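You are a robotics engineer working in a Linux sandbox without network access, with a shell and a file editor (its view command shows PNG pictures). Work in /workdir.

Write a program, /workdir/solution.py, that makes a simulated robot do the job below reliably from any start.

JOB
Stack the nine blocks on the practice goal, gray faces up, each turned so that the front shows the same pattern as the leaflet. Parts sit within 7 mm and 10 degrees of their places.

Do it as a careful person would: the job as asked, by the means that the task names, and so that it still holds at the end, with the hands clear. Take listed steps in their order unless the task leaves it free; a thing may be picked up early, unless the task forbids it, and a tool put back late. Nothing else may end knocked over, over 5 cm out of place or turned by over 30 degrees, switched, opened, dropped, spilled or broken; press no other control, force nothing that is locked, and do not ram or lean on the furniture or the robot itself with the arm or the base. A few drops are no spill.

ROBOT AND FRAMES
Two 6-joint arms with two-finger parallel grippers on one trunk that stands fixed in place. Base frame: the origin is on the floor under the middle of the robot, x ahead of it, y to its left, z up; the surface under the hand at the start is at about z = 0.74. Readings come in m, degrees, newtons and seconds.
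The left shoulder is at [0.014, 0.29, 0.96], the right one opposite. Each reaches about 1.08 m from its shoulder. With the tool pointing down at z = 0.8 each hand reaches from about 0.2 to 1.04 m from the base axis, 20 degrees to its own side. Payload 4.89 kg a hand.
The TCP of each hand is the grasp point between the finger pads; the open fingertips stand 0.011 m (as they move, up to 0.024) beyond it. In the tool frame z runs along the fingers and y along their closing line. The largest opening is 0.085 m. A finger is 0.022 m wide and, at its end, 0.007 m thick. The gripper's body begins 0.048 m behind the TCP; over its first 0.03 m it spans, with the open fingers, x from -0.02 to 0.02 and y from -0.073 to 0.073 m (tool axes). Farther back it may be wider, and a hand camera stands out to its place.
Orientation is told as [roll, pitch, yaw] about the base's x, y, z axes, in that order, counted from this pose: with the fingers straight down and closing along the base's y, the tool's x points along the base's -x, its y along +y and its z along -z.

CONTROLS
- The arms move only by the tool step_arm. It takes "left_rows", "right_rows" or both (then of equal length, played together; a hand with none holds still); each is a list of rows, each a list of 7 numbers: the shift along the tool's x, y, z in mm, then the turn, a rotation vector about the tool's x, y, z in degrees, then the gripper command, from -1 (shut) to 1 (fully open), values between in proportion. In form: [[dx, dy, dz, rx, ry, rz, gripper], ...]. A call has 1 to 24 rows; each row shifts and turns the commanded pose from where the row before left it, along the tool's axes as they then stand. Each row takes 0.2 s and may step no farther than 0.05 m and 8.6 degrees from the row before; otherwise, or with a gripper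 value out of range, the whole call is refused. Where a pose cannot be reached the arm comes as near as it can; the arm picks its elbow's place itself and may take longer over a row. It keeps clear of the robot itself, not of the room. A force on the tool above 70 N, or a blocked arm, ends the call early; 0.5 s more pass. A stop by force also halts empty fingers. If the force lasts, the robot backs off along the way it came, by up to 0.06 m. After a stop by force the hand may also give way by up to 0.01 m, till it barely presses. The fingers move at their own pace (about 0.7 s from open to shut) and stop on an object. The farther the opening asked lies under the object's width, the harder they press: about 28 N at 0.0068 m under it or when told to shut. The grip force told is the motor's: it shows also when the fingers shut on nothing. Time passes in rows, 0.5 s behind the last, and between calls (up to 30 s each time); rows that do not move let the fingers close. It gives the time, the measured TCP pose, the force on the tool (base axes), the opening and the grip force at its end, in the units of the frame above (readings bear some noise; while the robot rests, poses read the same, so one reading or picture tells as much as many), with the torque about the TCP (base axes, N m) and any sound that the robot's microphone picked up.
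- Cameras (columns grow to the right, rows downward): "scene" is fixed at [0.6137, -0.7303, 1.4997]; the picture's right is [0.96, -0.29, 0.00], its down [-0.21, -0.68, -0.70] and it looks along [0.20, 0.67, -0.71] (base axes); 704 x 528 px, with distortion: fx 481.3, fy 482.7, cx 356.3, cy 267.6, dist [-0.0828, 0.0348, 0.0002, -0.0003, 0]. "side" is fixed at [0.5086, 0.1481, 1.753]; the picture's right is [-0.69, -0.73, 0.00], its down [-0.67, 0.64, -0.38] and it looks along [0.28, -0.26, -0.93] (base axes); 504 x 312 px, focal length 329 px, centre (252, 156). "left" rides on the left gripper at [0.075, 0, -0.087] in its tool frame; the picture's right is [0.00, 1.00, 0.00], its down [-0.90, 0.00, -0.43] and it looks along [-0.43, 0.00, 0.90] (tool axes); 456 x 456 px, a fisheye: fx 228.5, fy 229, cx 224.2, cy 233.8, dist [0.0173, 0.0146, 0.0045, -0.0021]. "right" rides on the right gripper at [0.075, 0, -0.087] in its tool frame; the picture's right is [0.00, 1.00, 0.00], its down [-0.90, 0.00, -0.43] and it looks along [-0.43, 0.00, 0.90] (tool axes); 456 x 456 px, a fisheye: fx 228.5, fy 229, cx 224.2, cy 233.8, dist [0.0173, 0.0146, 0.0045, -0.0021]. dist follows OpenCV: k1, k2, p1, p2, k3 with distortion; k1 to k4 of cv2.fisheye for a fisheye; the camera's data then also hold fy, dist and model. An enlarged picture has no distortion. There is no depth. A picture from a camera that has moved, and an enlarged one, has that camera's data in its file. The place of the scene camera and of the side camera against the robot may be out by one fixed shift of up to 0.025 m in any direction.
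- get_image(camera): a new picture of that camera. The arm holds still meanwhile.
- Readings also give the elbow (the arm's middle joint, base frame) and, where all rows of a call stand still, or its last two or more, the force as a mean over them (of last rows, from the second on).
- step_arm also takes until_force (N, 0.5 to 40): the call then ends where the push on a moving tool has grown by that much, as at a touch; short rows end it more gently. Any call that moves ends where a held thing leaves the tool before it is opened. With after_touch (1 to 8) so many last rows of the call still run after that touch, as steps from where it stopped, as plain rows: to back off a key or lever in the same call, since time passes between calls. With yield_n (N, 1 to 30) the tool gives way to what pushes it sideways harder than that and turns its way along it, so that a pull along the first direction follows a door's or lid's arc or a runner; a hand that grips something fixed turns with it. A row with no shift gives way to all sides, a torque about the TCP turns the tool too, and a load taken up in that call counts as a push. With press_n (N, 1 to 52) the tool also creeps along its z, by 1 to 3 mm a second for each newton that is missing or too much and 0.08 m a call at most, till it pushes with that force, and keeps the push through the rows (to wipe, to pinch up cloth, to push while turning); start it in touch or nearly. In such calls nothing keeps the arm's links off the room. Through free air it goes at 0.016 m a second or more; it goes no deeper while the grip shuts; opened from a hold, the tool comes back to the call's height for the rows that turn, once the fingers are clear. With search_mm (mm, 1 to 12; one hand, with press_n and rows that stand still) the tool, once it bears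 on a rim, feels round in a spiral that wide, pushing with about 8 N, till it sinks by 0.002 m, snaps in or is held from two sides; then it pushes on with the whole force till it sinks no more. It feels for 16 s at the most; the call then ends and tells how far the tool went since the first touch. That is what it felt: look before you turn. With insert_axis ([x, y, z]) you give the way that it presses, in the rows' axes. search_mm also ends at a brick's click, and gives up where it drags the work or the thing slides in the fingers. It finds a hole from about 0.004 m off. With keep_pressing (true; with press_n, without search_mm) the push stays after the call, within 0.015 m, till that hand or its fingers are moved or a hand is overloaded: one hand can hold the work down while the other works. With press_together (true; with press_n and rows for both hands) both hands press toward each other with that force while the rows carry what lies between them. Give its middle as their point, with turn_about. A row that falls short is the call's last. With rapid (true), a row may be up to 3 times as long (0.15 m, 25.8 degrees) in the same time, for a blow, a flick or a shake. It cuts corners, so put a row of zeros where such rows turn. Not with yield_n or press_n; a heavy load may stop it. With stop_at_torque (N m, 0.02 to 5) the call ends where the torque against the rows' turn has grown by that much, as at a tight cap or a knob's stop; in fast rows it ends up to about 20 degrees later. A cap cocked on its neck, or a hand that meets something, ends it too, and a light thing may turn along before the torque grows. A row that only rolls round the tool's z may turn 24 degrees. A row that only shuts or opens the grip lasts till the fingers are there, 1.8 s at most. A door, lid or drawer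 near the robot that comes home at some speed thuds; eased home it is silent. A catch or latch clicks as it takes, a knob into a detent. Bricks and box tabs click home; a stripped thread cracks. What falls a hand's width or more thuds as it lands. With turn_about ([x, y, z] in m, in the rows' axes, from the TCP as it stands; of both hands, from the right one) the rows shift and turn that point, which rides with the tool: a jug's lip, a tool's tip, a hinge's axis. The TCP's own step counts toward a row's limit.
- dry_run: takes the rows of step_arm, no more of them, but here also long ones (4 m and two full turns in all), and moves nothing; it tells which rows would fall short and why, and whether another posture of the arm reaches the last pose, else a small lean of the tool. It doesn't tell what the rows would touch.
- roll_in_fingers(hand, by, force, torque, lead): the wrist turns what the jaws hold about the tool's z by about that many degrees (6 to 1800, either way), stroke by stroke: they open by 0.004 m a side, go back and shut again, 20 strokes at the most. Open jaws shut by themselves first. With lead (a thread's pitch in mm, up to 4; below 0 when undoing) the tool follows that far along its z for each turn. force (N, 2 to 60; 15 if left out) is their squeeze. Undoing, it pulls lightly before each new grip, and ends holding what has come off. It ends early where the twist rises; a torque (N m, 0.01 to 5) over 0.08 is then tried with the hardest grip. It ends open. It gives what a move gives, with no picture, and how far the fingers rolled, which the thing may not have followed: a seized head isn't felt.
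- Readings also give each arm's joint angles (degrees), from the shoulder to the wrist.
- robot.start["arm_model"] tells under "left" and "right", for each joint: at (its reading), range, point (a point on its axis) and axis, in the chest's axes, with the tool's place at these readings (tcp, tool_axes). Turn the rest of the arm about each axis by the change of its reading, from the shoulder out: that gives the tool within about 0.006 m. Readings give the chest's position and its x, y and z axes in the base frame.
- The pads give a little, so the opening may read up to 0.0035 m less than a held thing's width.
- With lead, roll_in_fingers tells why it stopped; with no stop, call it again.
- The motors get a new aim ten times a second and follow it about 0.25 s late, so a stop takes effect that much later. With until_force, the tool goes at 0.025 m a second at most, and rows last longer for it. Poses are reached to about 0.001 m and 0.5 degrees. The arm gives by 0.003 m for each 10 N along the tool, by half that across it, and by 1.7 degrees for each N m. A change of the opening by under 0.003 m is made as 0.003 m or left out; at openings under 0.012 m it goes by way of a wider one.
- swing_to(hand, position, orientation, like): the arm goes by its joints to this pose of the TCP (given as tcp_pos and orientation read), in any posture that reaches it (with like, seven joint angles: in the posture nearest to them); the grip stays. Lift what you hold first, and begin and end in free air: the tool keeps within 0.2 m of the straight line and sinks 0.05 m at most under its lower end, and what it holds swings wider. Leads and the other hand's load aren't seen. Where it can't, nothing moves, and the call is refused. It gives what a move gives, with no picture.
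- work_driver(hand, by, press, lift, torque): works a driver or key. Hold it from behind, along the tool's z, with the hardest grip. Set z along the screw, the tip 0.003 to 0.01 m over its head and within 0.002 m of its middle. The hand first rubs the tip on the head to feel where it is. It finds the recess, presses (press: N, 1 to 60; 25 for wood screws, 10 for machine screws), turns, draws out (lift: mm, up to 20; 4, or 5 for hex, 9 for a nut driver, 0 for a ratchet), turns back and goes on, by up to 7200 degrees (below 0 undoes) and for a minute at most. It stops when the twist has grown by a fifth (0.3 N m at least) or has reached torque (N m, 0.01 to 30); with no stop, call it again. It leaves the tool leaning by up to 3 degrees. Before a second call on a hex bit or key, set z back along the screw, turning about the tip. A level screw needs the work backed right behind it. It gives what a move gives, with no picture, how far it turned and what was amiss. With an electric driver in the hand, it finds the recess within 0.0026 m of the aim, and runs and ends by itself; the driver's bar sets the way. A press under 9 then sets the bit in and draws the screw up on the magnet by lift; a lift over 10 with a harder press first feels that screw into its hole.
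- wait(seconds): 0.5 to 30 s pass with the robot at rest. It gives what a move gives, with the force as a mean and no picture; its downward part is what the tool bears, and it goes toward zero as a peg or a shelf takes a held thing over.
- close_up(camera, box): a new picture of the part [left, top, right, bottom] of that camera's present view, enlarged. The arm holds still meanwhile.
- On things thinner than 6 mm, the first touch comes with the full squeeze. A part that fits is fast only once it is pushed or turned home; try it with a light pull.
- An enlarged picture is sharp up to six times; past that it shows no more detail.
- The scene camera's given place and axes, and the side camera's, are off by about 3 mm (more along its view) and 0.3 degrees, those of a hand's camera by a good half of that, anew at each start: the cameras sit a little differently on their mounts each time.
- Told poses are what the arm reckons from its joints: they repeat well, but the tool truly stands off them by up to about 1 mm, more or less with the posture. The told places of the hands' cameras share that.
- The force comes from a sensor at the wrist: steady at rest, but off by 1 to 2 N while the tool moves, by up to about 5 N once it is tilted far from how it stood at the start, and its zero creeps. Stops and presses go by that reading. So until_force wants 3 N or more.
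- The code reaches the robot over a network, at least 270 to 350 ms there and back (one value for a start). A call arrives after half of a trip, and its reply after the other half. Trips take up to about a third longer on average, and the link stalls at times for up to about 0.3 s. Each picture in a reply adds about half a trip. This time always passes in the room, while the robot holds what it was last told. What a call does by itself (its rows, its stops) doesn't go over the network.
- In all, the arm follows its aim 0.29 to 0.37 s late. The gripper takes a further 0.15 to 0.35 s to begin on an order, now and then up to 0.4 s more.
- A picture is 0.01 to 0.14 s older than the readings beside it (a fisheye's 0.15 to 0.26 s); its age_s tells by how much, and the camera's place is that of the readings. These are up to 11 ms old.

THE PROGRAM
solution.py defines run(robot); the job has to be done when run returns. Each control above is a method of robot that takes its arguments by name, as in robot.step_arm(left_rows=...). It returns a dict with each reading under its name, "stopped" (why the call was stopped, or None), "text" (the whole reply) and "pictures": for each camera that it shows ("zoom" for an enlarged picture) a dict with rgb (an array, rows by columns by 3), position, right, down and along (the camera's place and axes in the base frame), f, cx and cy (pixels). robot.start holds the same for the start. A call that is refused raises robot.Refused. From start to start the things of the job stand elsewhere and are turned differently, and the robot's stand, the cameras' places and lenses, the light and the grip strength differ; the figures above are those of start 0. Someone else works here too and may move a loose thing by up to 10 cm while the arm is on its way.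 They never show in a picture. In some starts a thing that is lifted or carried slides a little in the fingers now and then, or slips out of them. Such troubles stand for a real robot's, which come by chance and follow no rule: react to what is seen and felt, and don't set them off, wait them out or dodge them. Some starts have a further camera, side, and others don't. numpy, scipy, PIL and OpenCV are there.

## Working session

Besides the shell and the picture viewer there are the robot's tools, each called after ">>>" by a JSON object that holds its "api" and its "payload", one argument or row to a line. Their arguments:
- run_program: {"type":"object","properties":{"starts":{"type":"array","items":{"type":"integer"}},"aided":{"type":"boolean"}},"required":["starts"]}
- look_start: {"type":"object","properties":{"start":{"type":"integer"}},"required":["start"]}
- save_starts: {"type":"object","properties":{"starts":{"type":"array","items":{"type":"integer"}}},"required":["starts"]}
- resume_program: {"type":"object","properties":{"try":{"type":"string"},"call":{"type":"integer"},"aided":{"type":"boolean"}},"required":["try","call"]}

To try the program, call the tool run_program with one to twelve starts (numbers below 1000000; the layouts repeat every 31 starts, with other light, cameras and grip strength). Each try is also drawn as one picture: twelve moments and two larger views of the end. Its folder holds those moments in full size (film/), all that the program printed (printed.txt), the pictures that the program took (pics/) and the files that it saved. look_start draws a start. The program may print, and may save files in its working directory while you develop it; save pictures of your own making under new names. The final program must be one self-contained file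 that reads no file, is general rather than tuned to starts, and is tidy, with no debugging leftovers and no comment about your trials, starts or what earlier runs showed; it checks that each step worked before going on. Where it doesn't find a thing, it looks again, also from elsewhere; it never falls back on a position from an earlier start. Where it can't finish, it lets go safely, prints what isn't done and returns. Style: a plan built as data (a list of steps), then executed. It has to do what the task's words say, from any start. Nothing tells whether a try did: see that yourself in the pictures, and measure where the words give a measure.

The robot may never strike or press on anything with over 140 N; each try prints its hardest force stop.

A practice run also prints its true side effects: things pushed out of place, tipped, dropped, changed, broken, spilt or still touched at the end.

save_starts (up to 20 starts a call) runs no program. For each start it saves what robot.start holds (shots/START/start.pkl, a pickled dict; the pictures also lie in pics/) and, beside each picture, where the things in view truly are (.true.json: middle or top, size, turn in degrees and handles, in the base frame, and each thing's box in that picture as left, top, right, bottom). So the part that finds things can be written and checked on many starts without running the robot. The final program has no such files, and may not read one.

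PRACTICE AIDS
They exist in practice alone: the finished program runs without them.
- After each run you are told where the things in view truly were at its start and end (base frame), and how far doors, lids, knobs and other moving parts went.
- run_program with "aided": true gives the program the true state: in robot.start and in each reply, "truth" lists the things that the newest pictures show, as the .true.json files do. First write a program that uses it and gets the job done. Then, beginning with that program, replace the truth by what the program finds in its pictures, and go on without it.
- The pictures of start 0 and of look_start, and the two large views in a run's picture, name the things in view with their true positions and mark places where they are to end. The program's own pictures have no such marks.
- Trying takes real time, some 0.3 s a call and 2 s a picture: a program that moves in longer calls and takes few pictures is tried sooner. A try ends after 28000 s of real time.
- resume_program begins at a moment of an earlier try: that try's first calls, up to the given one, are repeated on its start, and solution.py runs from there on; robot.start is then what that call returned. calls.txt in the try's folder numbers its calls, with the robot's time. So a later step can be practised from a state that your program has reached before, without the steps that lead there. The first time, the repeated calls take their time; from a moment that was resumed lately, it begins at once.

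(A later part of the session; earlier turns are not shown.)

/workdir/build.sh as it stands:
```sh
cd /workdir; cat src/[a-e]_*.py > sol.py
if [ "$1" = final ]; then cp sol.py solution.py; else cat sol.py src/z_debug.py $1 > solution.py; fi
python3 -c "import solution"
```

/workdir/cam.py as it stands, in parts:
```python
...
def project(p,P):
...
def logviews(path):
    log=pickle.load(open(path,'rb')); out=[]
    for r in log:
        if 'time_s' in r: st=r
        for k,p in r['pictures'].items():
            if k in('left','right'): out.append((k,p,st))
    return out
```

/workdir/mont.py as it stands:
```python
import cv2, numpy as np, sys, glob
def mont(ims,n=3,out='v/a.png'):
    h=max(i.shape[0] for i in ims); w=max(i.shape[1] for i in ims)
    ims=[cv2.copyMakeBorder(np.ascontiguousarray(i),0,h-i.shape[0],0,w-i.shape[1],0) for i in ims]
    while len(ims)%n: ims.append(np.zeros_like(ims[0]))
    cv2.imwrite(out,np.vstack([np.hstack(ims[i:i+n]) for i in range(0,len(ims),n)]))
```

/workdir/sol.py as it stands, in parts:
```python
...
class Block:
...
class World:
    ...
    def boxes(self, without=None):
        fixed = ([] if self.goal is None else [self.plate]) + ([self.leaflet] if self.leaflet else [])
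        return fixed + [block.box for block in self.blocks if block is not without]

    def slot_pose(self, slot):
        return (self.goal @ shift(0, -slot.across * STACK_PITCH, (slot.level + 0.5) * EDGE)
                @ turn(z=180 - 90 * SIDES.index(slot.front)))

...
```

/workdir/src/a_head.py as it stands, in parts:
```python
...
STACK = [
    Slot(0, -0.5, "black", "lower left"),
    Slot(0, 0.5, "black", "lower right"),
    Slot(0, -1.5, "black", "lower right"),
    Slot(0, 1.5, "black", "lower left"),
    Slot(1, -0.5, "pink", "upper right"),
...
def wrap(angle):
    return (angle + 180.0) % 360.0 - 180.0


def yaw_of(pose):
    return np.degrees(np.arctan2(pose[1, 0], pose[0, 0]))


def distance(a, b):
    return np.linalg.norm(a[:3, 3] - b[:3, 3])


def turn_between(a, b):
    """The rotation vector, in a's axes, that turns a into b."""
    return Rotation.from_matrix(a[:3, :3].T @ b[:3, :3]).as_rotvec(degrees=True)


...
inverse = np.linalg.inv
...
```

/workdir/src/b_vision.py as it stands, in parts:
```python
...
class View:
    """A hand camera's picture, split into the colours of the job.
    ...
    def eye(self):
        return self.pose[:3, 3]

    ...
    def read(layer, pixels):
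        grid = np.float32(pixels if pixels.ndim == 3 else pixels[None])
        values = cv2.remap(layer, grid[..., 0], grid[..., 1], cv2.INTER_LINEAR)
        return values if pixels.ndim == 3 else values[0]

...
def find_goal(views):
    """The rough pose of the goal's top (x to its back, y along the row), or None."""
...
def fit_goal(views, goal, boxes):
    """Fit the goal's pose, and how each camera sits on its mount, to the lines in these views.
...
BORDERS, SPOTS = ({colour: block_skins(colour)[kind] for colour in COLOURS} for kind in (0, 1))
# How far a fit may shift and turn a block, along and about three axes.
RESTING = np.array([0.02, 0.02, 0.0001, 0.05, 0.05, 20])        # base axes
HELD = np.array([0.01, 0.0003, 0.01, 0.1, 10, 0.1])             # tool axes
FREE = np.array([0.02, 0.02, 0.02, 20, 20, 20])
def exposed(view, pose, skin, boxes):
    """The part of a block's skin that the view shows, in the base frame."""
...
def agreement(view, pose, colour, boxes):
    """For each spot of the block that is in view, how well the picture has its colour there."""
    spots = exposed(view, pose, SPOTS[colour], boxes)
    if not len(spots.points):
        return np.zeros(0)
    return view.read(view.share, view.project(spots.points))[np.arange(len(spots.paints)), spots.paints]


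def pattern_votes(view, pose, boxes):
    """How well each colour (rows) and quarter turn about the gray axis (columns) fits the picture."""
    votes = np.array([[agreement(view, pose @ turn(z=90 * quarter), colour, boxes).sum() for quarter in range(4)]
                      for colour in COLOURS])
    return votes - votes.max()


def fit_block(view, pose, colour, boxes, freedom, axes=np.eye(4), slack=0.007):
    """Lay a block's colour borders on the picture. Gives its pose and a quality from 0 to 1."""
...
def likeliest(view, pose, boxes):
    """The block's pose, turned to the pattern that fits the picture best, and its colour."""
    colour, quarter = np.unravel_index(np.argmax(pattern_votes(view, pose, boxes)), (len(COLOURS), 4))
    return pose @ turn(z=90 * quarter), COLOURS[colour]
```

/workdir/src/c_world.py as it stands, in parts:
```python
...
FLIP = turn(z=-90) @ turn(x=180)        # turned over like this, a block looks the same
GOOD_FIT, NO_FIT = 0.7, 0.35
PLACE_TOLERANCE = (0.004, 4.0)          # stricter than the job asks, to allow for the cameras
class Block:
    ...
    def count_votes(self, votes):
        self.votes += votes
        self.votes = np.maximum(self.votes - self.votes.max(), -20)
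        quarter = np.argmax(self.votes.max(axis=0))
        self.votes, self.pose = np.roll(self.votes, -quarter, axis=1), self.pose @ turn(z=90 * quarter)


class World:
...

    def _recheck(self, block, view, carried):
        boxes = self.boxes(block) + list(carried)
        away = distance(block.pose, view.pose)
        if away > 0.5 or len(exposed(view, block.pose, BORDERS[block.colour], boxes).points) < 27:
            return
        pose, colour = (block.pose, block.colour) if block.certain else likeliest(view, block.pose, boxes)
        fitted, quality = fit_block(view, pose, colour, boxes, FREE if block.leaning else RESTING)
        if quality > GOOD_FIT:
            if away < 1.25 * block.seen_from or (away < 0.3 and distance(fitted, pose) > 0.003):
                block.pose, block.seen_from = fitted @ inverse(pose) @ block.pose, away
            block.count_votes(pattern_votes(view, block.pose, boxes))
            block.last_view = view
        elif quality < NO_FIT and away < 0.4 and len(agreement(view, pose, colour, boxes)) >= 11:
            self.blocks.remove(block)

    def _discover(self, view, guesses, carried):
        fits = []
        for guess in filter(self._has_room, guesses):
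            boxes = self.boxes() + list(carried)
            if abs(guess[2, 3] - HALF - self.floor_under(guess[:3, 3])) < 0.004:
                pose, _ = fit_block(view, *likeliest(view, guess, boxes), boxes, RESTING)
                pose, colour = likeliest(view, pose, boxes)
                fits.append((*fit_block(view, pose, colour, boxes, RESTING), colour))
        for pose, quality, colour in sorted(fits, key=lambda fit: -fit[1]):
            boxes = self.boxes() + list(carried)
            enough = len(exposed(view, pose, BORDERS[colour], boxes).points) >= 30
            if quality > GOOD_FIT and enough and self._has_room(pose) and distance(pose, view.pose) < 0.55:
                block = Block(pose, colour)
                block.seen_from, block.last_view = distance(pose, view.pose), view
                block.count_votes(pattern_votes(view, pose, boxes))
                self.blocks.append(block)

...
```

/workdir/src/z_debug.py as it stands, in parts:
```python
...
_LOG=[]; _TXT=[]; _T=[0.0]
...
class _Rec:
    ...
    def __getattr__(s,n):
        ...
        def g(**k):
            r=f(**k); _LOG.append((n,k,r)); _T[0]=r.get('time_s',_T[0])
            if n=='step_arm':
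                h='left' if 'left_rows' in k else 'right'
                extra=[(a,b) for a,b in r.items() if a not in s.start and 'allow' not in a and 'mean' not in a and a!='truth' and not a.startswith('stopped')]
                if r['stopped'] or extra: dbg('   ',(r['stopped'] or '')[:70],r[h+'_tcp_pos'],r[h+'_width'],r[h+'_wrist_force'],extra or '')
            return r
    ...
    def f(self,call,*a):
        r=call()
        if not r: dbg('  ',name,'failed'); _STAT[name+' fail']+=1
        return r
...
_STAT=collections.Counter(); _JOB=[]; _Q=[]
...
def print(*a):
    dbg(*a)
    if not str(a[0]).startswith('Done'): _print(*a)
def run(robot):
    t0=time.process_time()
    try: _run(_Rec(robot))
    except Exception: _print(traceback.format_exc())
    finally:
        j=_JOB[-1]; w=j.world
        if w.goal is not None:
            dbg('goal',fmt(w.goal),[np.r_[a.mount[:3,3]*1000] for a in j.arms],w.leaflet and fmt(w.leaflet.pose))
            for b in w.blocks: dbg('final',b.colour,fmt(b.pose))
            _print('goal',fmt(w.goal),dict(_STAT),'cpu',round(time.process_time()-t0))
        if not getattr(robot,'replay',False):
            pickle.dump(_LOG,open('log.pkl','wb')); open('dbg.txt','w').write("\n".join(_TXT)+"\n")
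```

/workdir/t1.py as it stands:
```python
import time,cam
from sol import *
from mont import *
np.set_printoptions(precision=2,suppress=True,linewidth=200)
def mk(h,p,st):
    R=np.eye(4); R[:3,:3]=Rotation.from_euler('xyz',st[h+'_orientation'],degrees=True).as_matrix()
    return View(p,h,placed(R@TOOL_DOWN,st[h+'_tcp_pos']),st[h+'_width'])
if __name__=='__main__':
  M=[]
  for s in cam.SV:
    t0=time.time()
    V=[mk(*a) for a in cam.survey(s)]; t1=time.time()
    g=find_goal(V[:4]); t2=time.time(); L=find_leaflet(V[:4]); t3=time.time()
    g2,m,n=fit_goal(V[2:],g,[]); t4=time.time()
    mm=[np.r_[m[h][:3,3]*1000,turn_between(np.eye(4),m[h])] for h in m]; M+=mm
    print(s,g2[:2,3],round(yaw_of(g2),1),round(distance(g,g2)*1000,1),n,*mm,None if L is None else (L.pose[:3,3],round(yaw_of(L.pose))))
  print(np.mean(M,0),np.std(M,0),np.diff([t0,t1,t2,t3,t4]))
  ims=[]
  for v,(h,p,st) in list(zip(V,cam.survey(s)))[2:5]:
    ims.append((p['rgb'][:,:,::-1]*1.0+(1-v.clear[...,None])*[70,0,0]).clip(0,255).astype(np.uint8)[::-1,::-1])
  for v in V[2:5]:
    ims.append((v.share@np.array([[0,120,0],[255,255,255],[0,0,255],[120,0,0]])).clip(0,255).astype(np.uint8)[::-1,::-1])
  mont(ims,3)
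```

View /workdir/v/a.png

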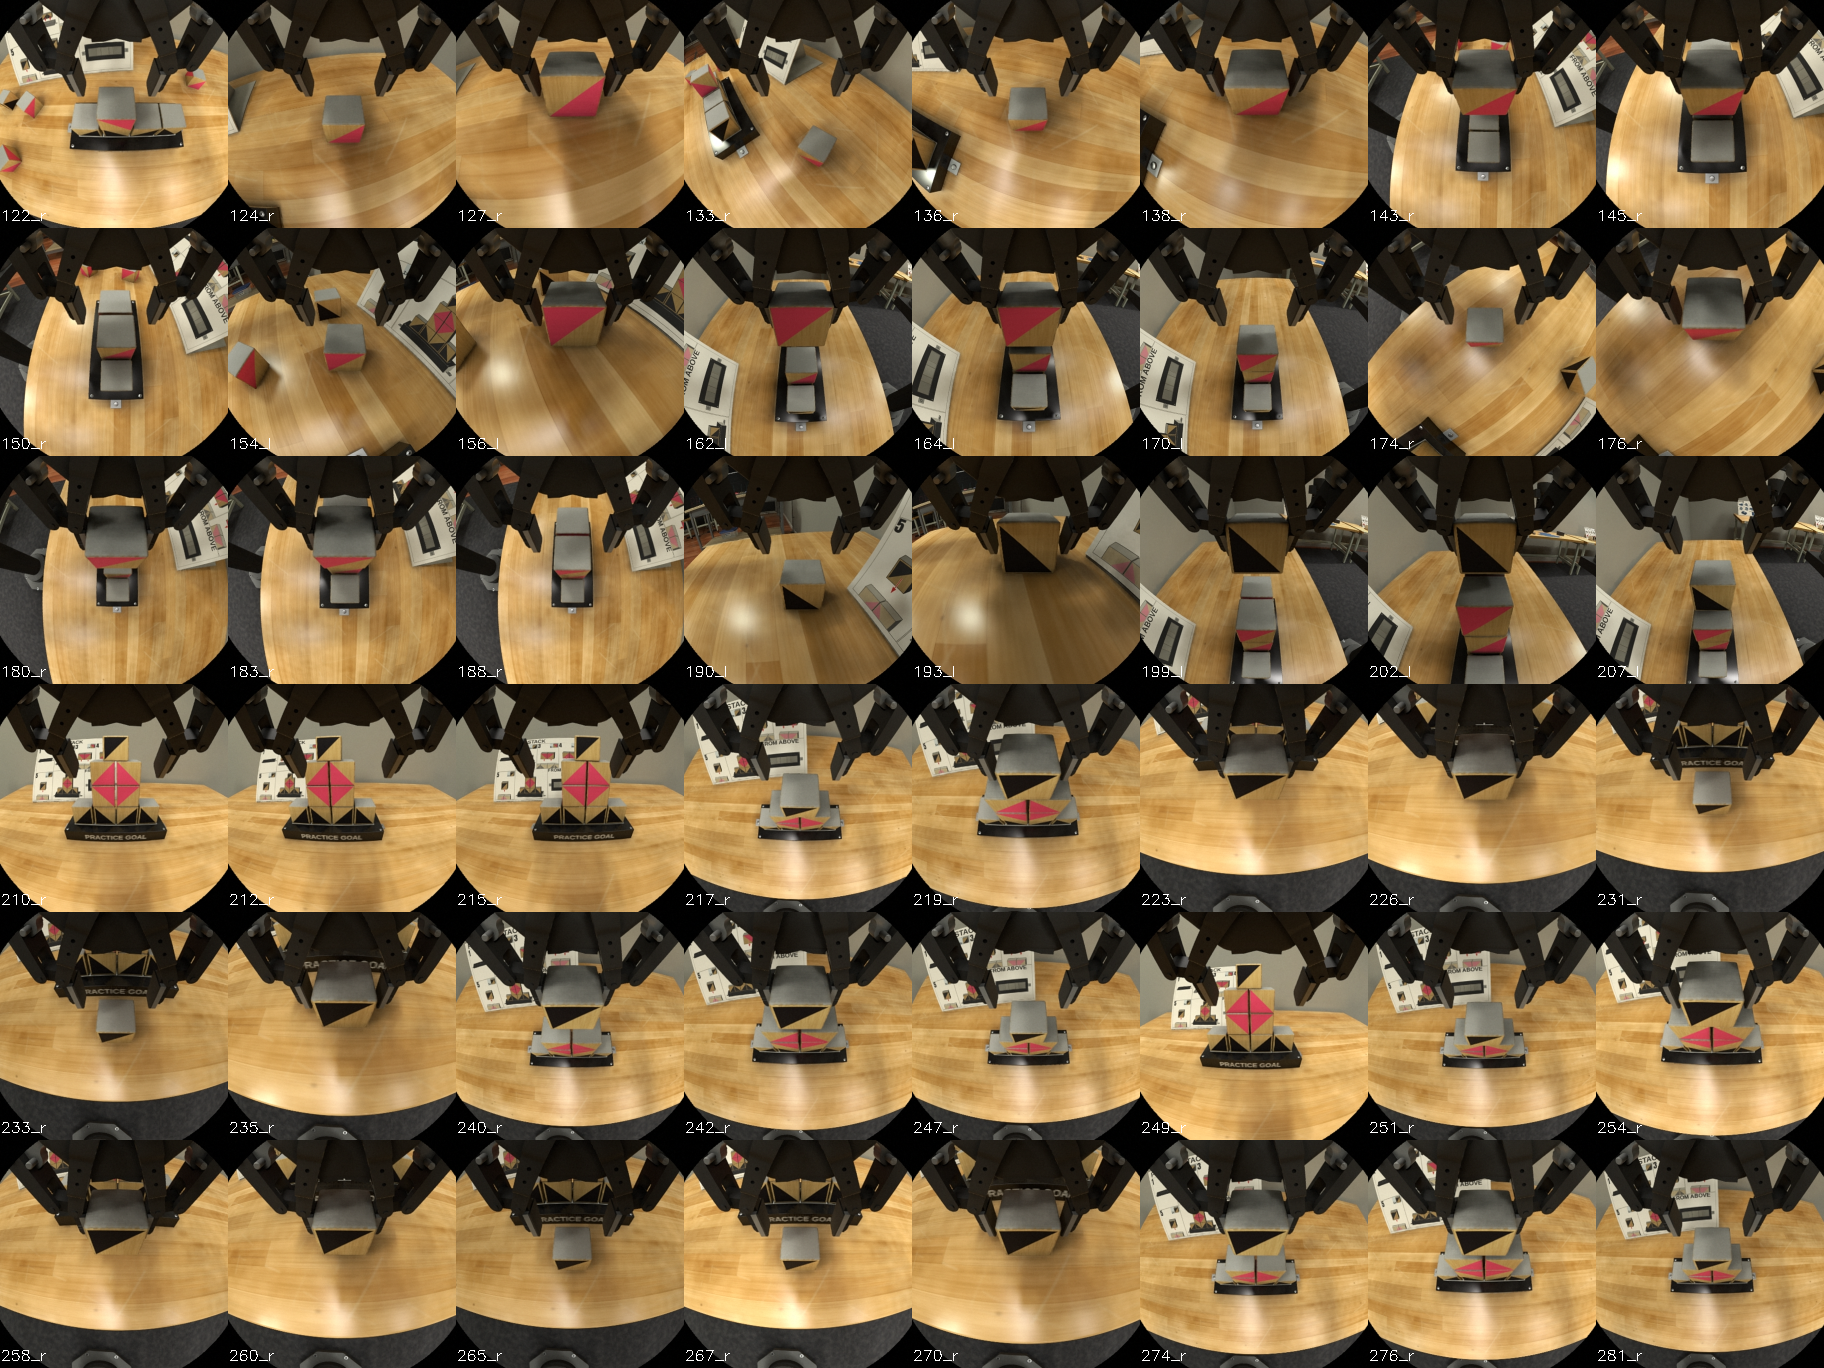

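```bash
cd /workdir; cat >> cam.py <<'EOF'
def loadpic(f):
    p=json.load(open(f[:-4]+'.json')); p={k:(np.array(v) if isinstance(v,list) else v) for k,v in p.items()}
    p['rgb']=cv2.imread(f)[:,:,::-1].copy(); return p
EOF
cat > t4.py <<'EOF'
from t1 import *
A5=cam.logviews('runs/005_start0/log.pkl'); v0=mk(*A5[0]); X=inverse(v0.told_pose)@v0.tool
def vw(f,op):
    p=cam.loadpic(f); P=np.eye(4); P[:3]=np.column_stack([p[k] for k in ("right", "down", "along", "position")])
    return View(p,'left' if 'left' in f else 'right',P@X,op),p
fs=sorted(f for f in glob.glob('runs/007_start0/pics/*.png') if '/000_' not in f)
V=[vw(f,0.085)[0] for f in fs[:6]]; g,m,n=fit_goal(V,find_goal(V),[]); print(n,[np.r_[m[h][:3,3]*1000,turn_between(np.eye(4),m[h])] for h in m])
w=World(); w.goal=g; w.blocks=[Block(w.slot_pose(s),s.colour) for s in STACK]; ims=[]
for k in (210,212,215):
    v,p=vw(f'runs/007_start0/pics/{k}_right.png',0.085); v.pose=v.told_pose@m['right']
    im=cv2.resize(p['rgb'][:,:,::-1],None,fx=2.5,fy=2.5)
    for b in w.blocks:
        q,Q=fit_block(v,b.pose,b.colour,w.boxes(b),RESTING); sk=exposed(v,b.pose,BORDERS[b.colour],w.boxes(b))
        print(k,len(sk.points),round(float(Q),2),(q-b.pose)[:2,3]*1000,round(wrap(yaw_of(q)-yaw_of(b.pose)),1))
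        for u in v.project(sk.points): cv2.circle(im,tuple(np.rint((u+.5)*2.5-.5).astype(int)),1,(255,255,0),-1)
    ims.append(im[::-1,::-1][220:800,290:890])
mont(ims,3)
EOF
python3 t4.py
```

```text
[82, 101, 101, 89, 99, 89] [array([ 0.64,  1.38, -1.54,  0.08,  0.19,  0.12]), array([ 0.8 , -0.37, -0.79, -0.15, -0.03, -0.03])]
210 30 0.7 [-2.71 -3.1 ] -1.3
210 30 0.79 [-1.33  1.45] 5.7
210 63 0.66 [-3.64 -0.88] -3.3
210 68 0.78 [-1.89 -0.8 ] 2.0
210 30 0.65 [-7.23 -0.4 ] -0.9
210 30 0.72 [-5.54  2.9 ] 8.8
210 30 1.0 [0.46 1.14] 2.1
210 30 1.0 [ 1.49 -0.74] -0.4
210 30 1.0 [ 2.92 -1.23] -2.9
212 30 0.73 [-1.86 -2.42] -1.1
212 30 0.75 [-2.45  0.36] 0.7
212 59 0.7 [-2.76 -1.02] -4.2
212 66 0.91 [-1.99 -0.92] 1.3
212 30 0.46 [-7.21 -3.54] -7.1
212 30 0.63 [-5.6  -6.96] -15.8
212 30 1.0 [1.01 0.18] -1.7
212 30 1.0 [ 1.96 -0.75] -2.7
212 30 1.0 [3.03 0.29] -2.4
215 30 1.0 [ 0.09 -1.74] -1.0
215 30 0.91 [0.37 0.58] 4.7
215 67 0.67 [-3.71 -0.15] -3.0
215 68 0.77 [-1.69 -0.41] 1.9
215 30 0.7 [-6.42  4.79] 11.4
215 30 0.66 [-6.06  4.54] 9.3
215 30 1.0 [1.58 1.85] 4.3
215 30 0.67 [2.26 0.66] 3.0
215 30 1.0 [3.26 0.19] 1.1
```

View /workdir/v/a.png

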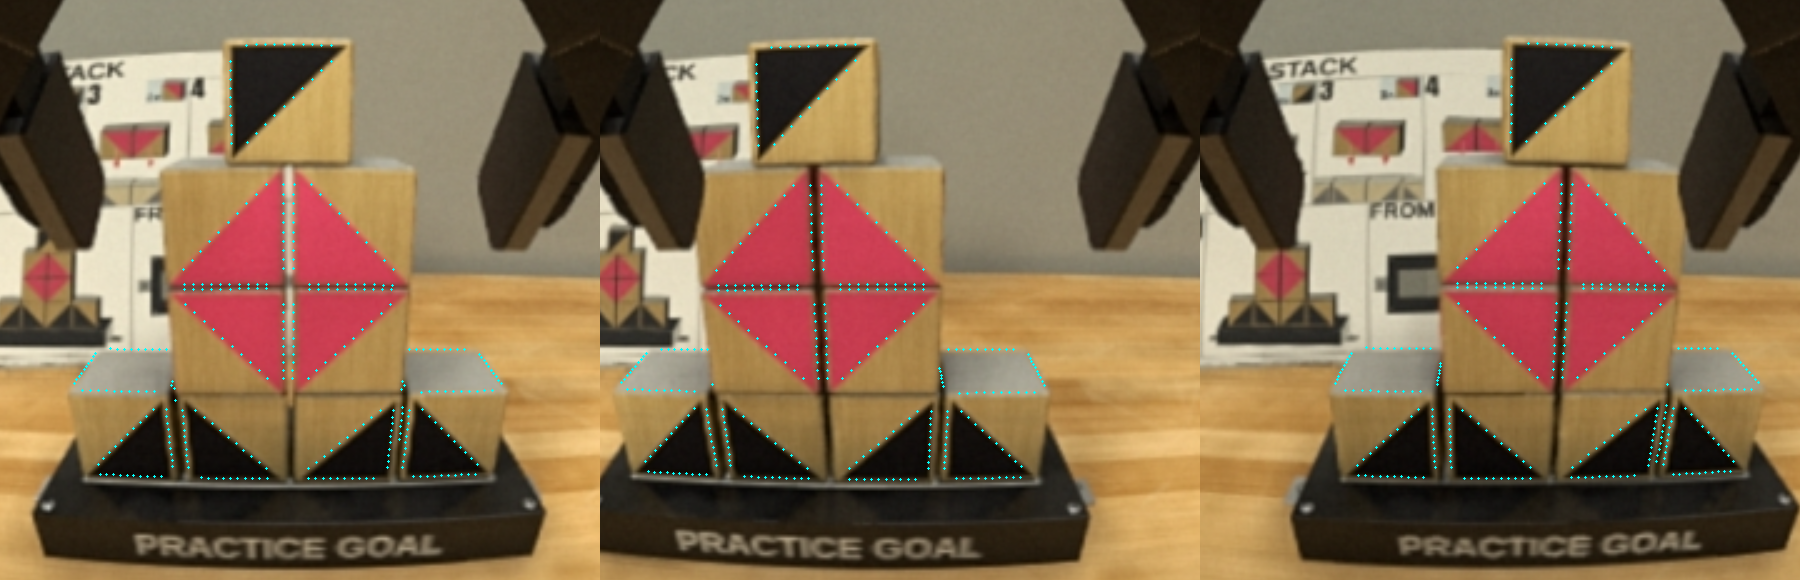

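```bash
cd /workdir; python3 - <<'EOF'
s=open('src/c_world.py').read()
i=s.index("    def _recheck"); j=s.index("    def _discover")
s=s[:i]+'''    def _recheck(self, block, view, carried):
        """Near, steep views measure a block anew; others only tell whether it still lies there."""
        boxes = self.boxes(block) + list(carried)
        away = distance(block.pose, view.pose)
        if away > 0.5 or len(exposed(view, block.pose, BORDERS[block.colour], boxes).points) < 27:
            return
        pose, colour = (block.pose, block.colour) if block.certain else likeliest(view, block.pose, boxes)
        _, unmoved = fit_block(view, pose, colour, boxes, UNMOVED, slack=0.003)
        top_points = np.sum(exposed(view, pose, BORDERS[colour], boxes).normals[:, 2] > 0.7)
        measures = away < 1.25 * block.seen_from and view.eye[2] - pose[2, 3] > 0.55 * away and top_points >= 27
        if measures or unmoved < FAIR_FIT:
            fitted, quality = fit_block(view, pose, colour, boxes, FREE if block.leaning else RESTING)
            if quality > GOOD_FIT and (measures or quality > unmoved + 0.35):
                block.pose, block.seen_from, unmoved = fitted @ inverse(pose) @ block.pose, away, quality
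            elif max(quality, unmoved) < NO_FIT and away < 0.4 and len(agreement(view, pose, colour, boxes)) >= 11:
                self.blocks.remove(block)
        if unmoved > FAIR_FIT:
            block.count_votes(pattern_votes(view, block.pose, boxes))
            block.last_view = view

'''+s[j:]
s=s.replace("GOOD_FIT, NO_FIT = 0.7, 0.35","GOOD_FIT, FAIR_FIT, NO_FIT = 0.7, 0.55, 0.35")
open('src/c_world.py','w').write(s)
s=open('src/b_vision.py').read()
s=s.replace("RESTING = np","UNMOVED = np.array([0.0003, 0.0003, 0.0003, 0.1, 0.1, 0.3])\nRESTING = np")
open('src/b_vision.py','w').write(s)
s=open('src/z_debug.py').read()
s=s.replace("""            pickle.dump(_LOG,open('log.pkl','wb')); open('dbg.txt','w').write("\\n".join(_TXT)+"\\n")""","""            open('dbg.txt','w').write("\\n".join(_TXT)+"\\n")
            pickle.dump([(n,k,{**r,'pictures':{c:{a:b for a,b in p.items() if a!='rgb'} for c,p in r['pictures'].items()}}) for n,k,r in _LOG],open('log.pkl','wb'))""")
s=s.replace("(r['stopped'] or '')[:70]","(r['stopped'] or '').replace('the force on the tool changed by as much as was asked','touch').split('; the commanded')[0][:120]")
open('src/z_debug.py','w').write(s)
EOF
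cat > replay.py <<'EOF'
import pickle, glob, cv2, sys, numpy as np
def load(d):
    log=pickle.load(open(d+'/log.pkl','rb'))
    fs=sorted((f for f in glob.glob(d+'/pics/*.png') if '/000_' not in f),key=lambda f:int(f.split('/')[-1].split('_')[0])); k=0
    for n,a,r in log[1:]:
        for c,p in r['pictures'].items():
            assert c in fs[k]; p['rgb']=cv2.imread(fs[k])[:,:,::-1].copy(); k+=1
    return log
class End(BaseException): pass
class Replay:
    replay=True
    class Refused(Exception): pass
    def __init__(s,d,upto=10**9): s.log=load(d); s.start=s.log[0][2]; s.i=0; s.upto=upto
    def __getattr__(s,n):
        def f(**k):
            s.i+=1
            if s.i>=len(s.log) or s.i>s.upto or s.log[s.i][0]!=n or set(k)!=set(s.log[s.i][1]): raise End(f'replay ends at {s.i}')
            return s.log[s.i][2]
        return f
def replay(d,upto=10**9):
    import solution as S
    S._LOG.clear(); S._TXT.clear(); S._STAT.clear(); r=Replay(d,upto)
    try: S.run(r)
    except End as e: print(e)
    return S,S._JOB[-1],r
def sheet(d,a=0,b=10**9,size=228,n=8,out='v/a.png'):
    from mont import mont
    ims=[cv2.putText(cv2.resize(p['rgb'],(size,size),interpolation=cv2.INTER_AREA)[::-1,::-1,::-1].copy(),f'{i}{c[0]}',(0,size-6),0,0.5,(255,255,255)) for i,(_,_,r) in enumerate(load(d)) if a<=i<=b and i for c,p in r['pictures'].items()]
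    mont(ims,min(n,len(ims)),out)
if __name__=='__main__':
    S,j,r=replay(sys.argv[1]); print("\n".join(S._TXT))
EOF
sh build.sh
```

```text
(no output)
```

>>> {"api": "run_program", "payload": {
  "starts": [8,11,18,3]
}}

```text
start 8: the program ran to its end; ended at 455 s after 201 calls; force stops 0; side effects: none; picture: runs/008_start8/film.png
truly, at the start (base frame, m): black practice block middle [0.715, 0.403, 0.765], turned 22.0 degrees; black practice block middle [0.729, -0.177, 0.765], turned -7.0 degrees; black practice block middle [0.817, -0.346, 0.765], turned 76.0 degrees; black practice block middle [0.878, 0.249, 0.765], turned -172.0 degrees; pink practice block middle [0.974, 0.327, 0.765], turned -129.0 degrees; pink practice block middle [0.768, 0.224, 0.765], turned -85.0 degrees; pink practice block middle [1.025, -0.286, 0.765], turned 174.0 degrees; pink practice block middle [0.693, 0.233, 0.765], turned -87.0 degrees; black practice block middle [0.902, -0.217, 0.765], turned 22.0 degrees
truly, at the end (base frame, m): black practice block middle [0.866, 0.081, 0.795], turned 0.0 degrees; black practice block middle [0.865, -0.029, 0.795], turned 0.0 degrees; black practice block middle [0.863, -0.001, 0.948], turned 90.0 degrees; black practice block middle [0.864, 0.027, 0.795], turned 179.0 degrees; pink practice block middle [0.866, -0.025, 0.846], turned 89.0 degrees; pink practice block middle [0.863, 0.026, 0.846], turned -90.0 degrees; pink practice block middle [0.865, -0.029, 0.897], turned -180.0 degrees; pink practice block middle [0.864, 0.026, 0.897], turned 0.0 degrees; black practice block middle [0.865, -0.083, 0.795], turned 180.0 degrees
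goal (865.1,-0.3,770.0 yaw -0.1 tilt 0.0) {'moves': 14, 'slides': 13, 'still_there fail': 4, 'pick fail': 4} cpu 47

start 11: the program ran to its end; ended at 431 s after 234 calls; force stops 0; side effects: none; picture: runs/008_start11/film.png
truly, at the start (base frame, m): black practice block middle [0.86, 0.455, 0.765], turned 101.0 degrees; black practice block middle [0.731, -0.133, 0.765], turned 4.0 degrees; black practice block middle [0.811, -0.235, 0.765], turned 64.0 degrees; black practice block middle [0.901, 0.23, 0.765], turned -147.0 degrees; pink practice block middle [0.9, 0.334, 0.765], turned -176.0 degrees; pink practice block middle [0.808, 0.236, 0.765], turned -96.0 degrees; pink practice block middle [0.974, -0.347, 0.765], turned 112.0 degrees; pink practice block middle [0.725, 0.31, 0.765], turned -78.0 degrees; black practice block middle [1.006, -0.147, 0.765], turned -4.0 degrees
truly, at the end (base frame, m): black practice block middle [0.865, 0.082, 0.795], turned 0.0 degrees; black practice block middle [0.865, -0.029, 0.795], turned 0.0 degrees; black practice block middle [0.865, -0.084, 0.795], turned 180.0 degrees; black practice block middle [0.863, 0.027, 0.795], turned 179.0 degrees; pink practice block middle [0.9, 0.334, 0.765], turned -176.0 degrees; pink practice block middle [0.863, 0.027, 0.846], turned -90.0 degrees; pink practice block middle [0.974, -0.347, 0.765], turned 112.0 degrees; pink practice block middle [0.725, 0.31, 0.765], turned -78.0 degrees; black practice block middle [1.006, -0.147, 0.765], turned -4.0 degrees
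Stopped: a block would not come to rest in its place.
Not done: row 2, place +0.5: pink triangle upper left
Not done: row 3, place -0.5: pink triangle lower right
Not done: row 3, place +0.5: pink triangle lower left
Not done: row 4, place +0.0: black triangle upper left
Not done: check the front against the leaflet's pattern
goal (865.0,0.2,770.0 yaw -0.1 tilt 0.0) {'moves': 30, 'gone': 1, 'still_there fail': 25, 'pick fail': 25, 'slides': 5} cpu 48

start 18: the program ran to its end; ended at 556 s after 247 calls; force stops 0; side effects: none; picture: runs/008_start18/film.png
truly, at the start (base frame, m): black practice block middle [0.745, 0.266, 0.765], turned -102.0 degrees; black practice block middle [0.673, -0.386, 0.765], turned 18.0 degrees; black practice block middle [0.688, -0.49, 0.765], turned 79.0 degrees; black practice block middle [0.901, 0.078, 0.765], turned 47.0 degrees; pink practice block middle [0.898, 0.193, 0.765], turned 150.0 degrees; pink practice block middle [0.796, 0.048, 0.765], turned 43.0 degrees; pink practice block middle [0.967, -0.362, 0.765], turned 22.0 degrees; pink practice block middle [0.624, 0.082, 0.765], turned -106.0 degrees; black practice block middle [0.783, -0.373, 0.765], turned -114.0 degrees
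truly, at the end (base frame, m): black practice block middle [0.815, -0.228, 0.795], turned 180.0 degrees; black practice block middle [0.815, -0.175, 0.795], turned 0.0 degrees; black practice block middle [0.815, -0.069, 0.795], turned 0.0 degrees; black practice block middle [0.814, -0.15, 0.948], turned 90.0 degrees; pink practice block middle [0.815, -0.178, 0.897], turned 180.0 degrees; pink practice block middle [0.815, -0.178, 0.846], turned 90.0 degrees; pink practice block middle [0.814, -0.124, 0.897], turned 0.0 degrees; pink practice block middle [0.813, -0.124, 0.846], turned -91.0 degrees; black practice block middle [0.814, -0.124, 0.795], turned 180.0 degrees
A black block slipped out of the right hand.
A black block slipped out of the left hand.
A pink block slipped out of the right hand.
goal (814.9,-150.2,770.0 yaw -0.0 tilt 0.0) {'moves': 15, 'slides': 12, 'travelfail': 4, 'set_down fail': 6, 'still_there fail': 2} cpu 65

start 3: the program ran to its end; ended at 442 s after 192 calls; force stops 0; side effects: none; picture: runs/008_start3/film.png
truly, at the start (base frame, m): black practice block middle [0.714, 0.396, 0.765], turned -59.0 degrees; black practice block middle [0.777, -0.16, 0.765], turned 66.0 degrees; black practice block middle [0.684, -0.229, 0.765], turned 64.0 degrees; black practice block middle [0.993, 0.189, 0.765], turned -98.0 degrees; pink practice block middle [0.982, 0.329, 0.765], turned 170.0 degrees; pink practice block middle [0.725, 0.127, 0.765], turned 26.0 degrees; pink practice block middle [0.915, -0.315, 0.765], turned -168.0 degrees; pink practice block middle [0.677, 0.277, 0.765], turned -80.0 degrees; black practice block middle [0.827, -0.264, 0.765], turned 19.0 degrees
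truly, at the end (base frame, m): black practice block middle [0.866, 0.028, 0.795], turned 180.0 degrees; black practice block middle [0.865, -0.002, 0.948], turned 90.0 degrees; black practice block middle [0.865, -0.025, 0.795], turned 0.0 degrees; black practice block middle [0.865, 0.081, 0.795], turned 0.0 degrees; pink practice block middle [0.865, -0.025, 0.846], turned 90.0 degrees; pink practice block middle [0.865, 0.028, 0.846], turned -90.0 degrees; pink practice block middle [0.864, -0.025, 0.897], turned 180.0 degrees; pink practice block middle [0.863, 0.026, 0.897], turned 0.0 degrees; black practice block middle [0.865, -0.082, 0.795], turned 180.0 degrees
Stopped: the stack's front could not be confirmed.
Not done: check the front against the leaflet's pattern
goal (865.1,-0.1,770.0 yaw -0.2 tilt 0.0) {'moves': 11, 'gone': 1, 'still_there fail': 1, 'pick fail': 1, 'slides': 5} cpu 39
```

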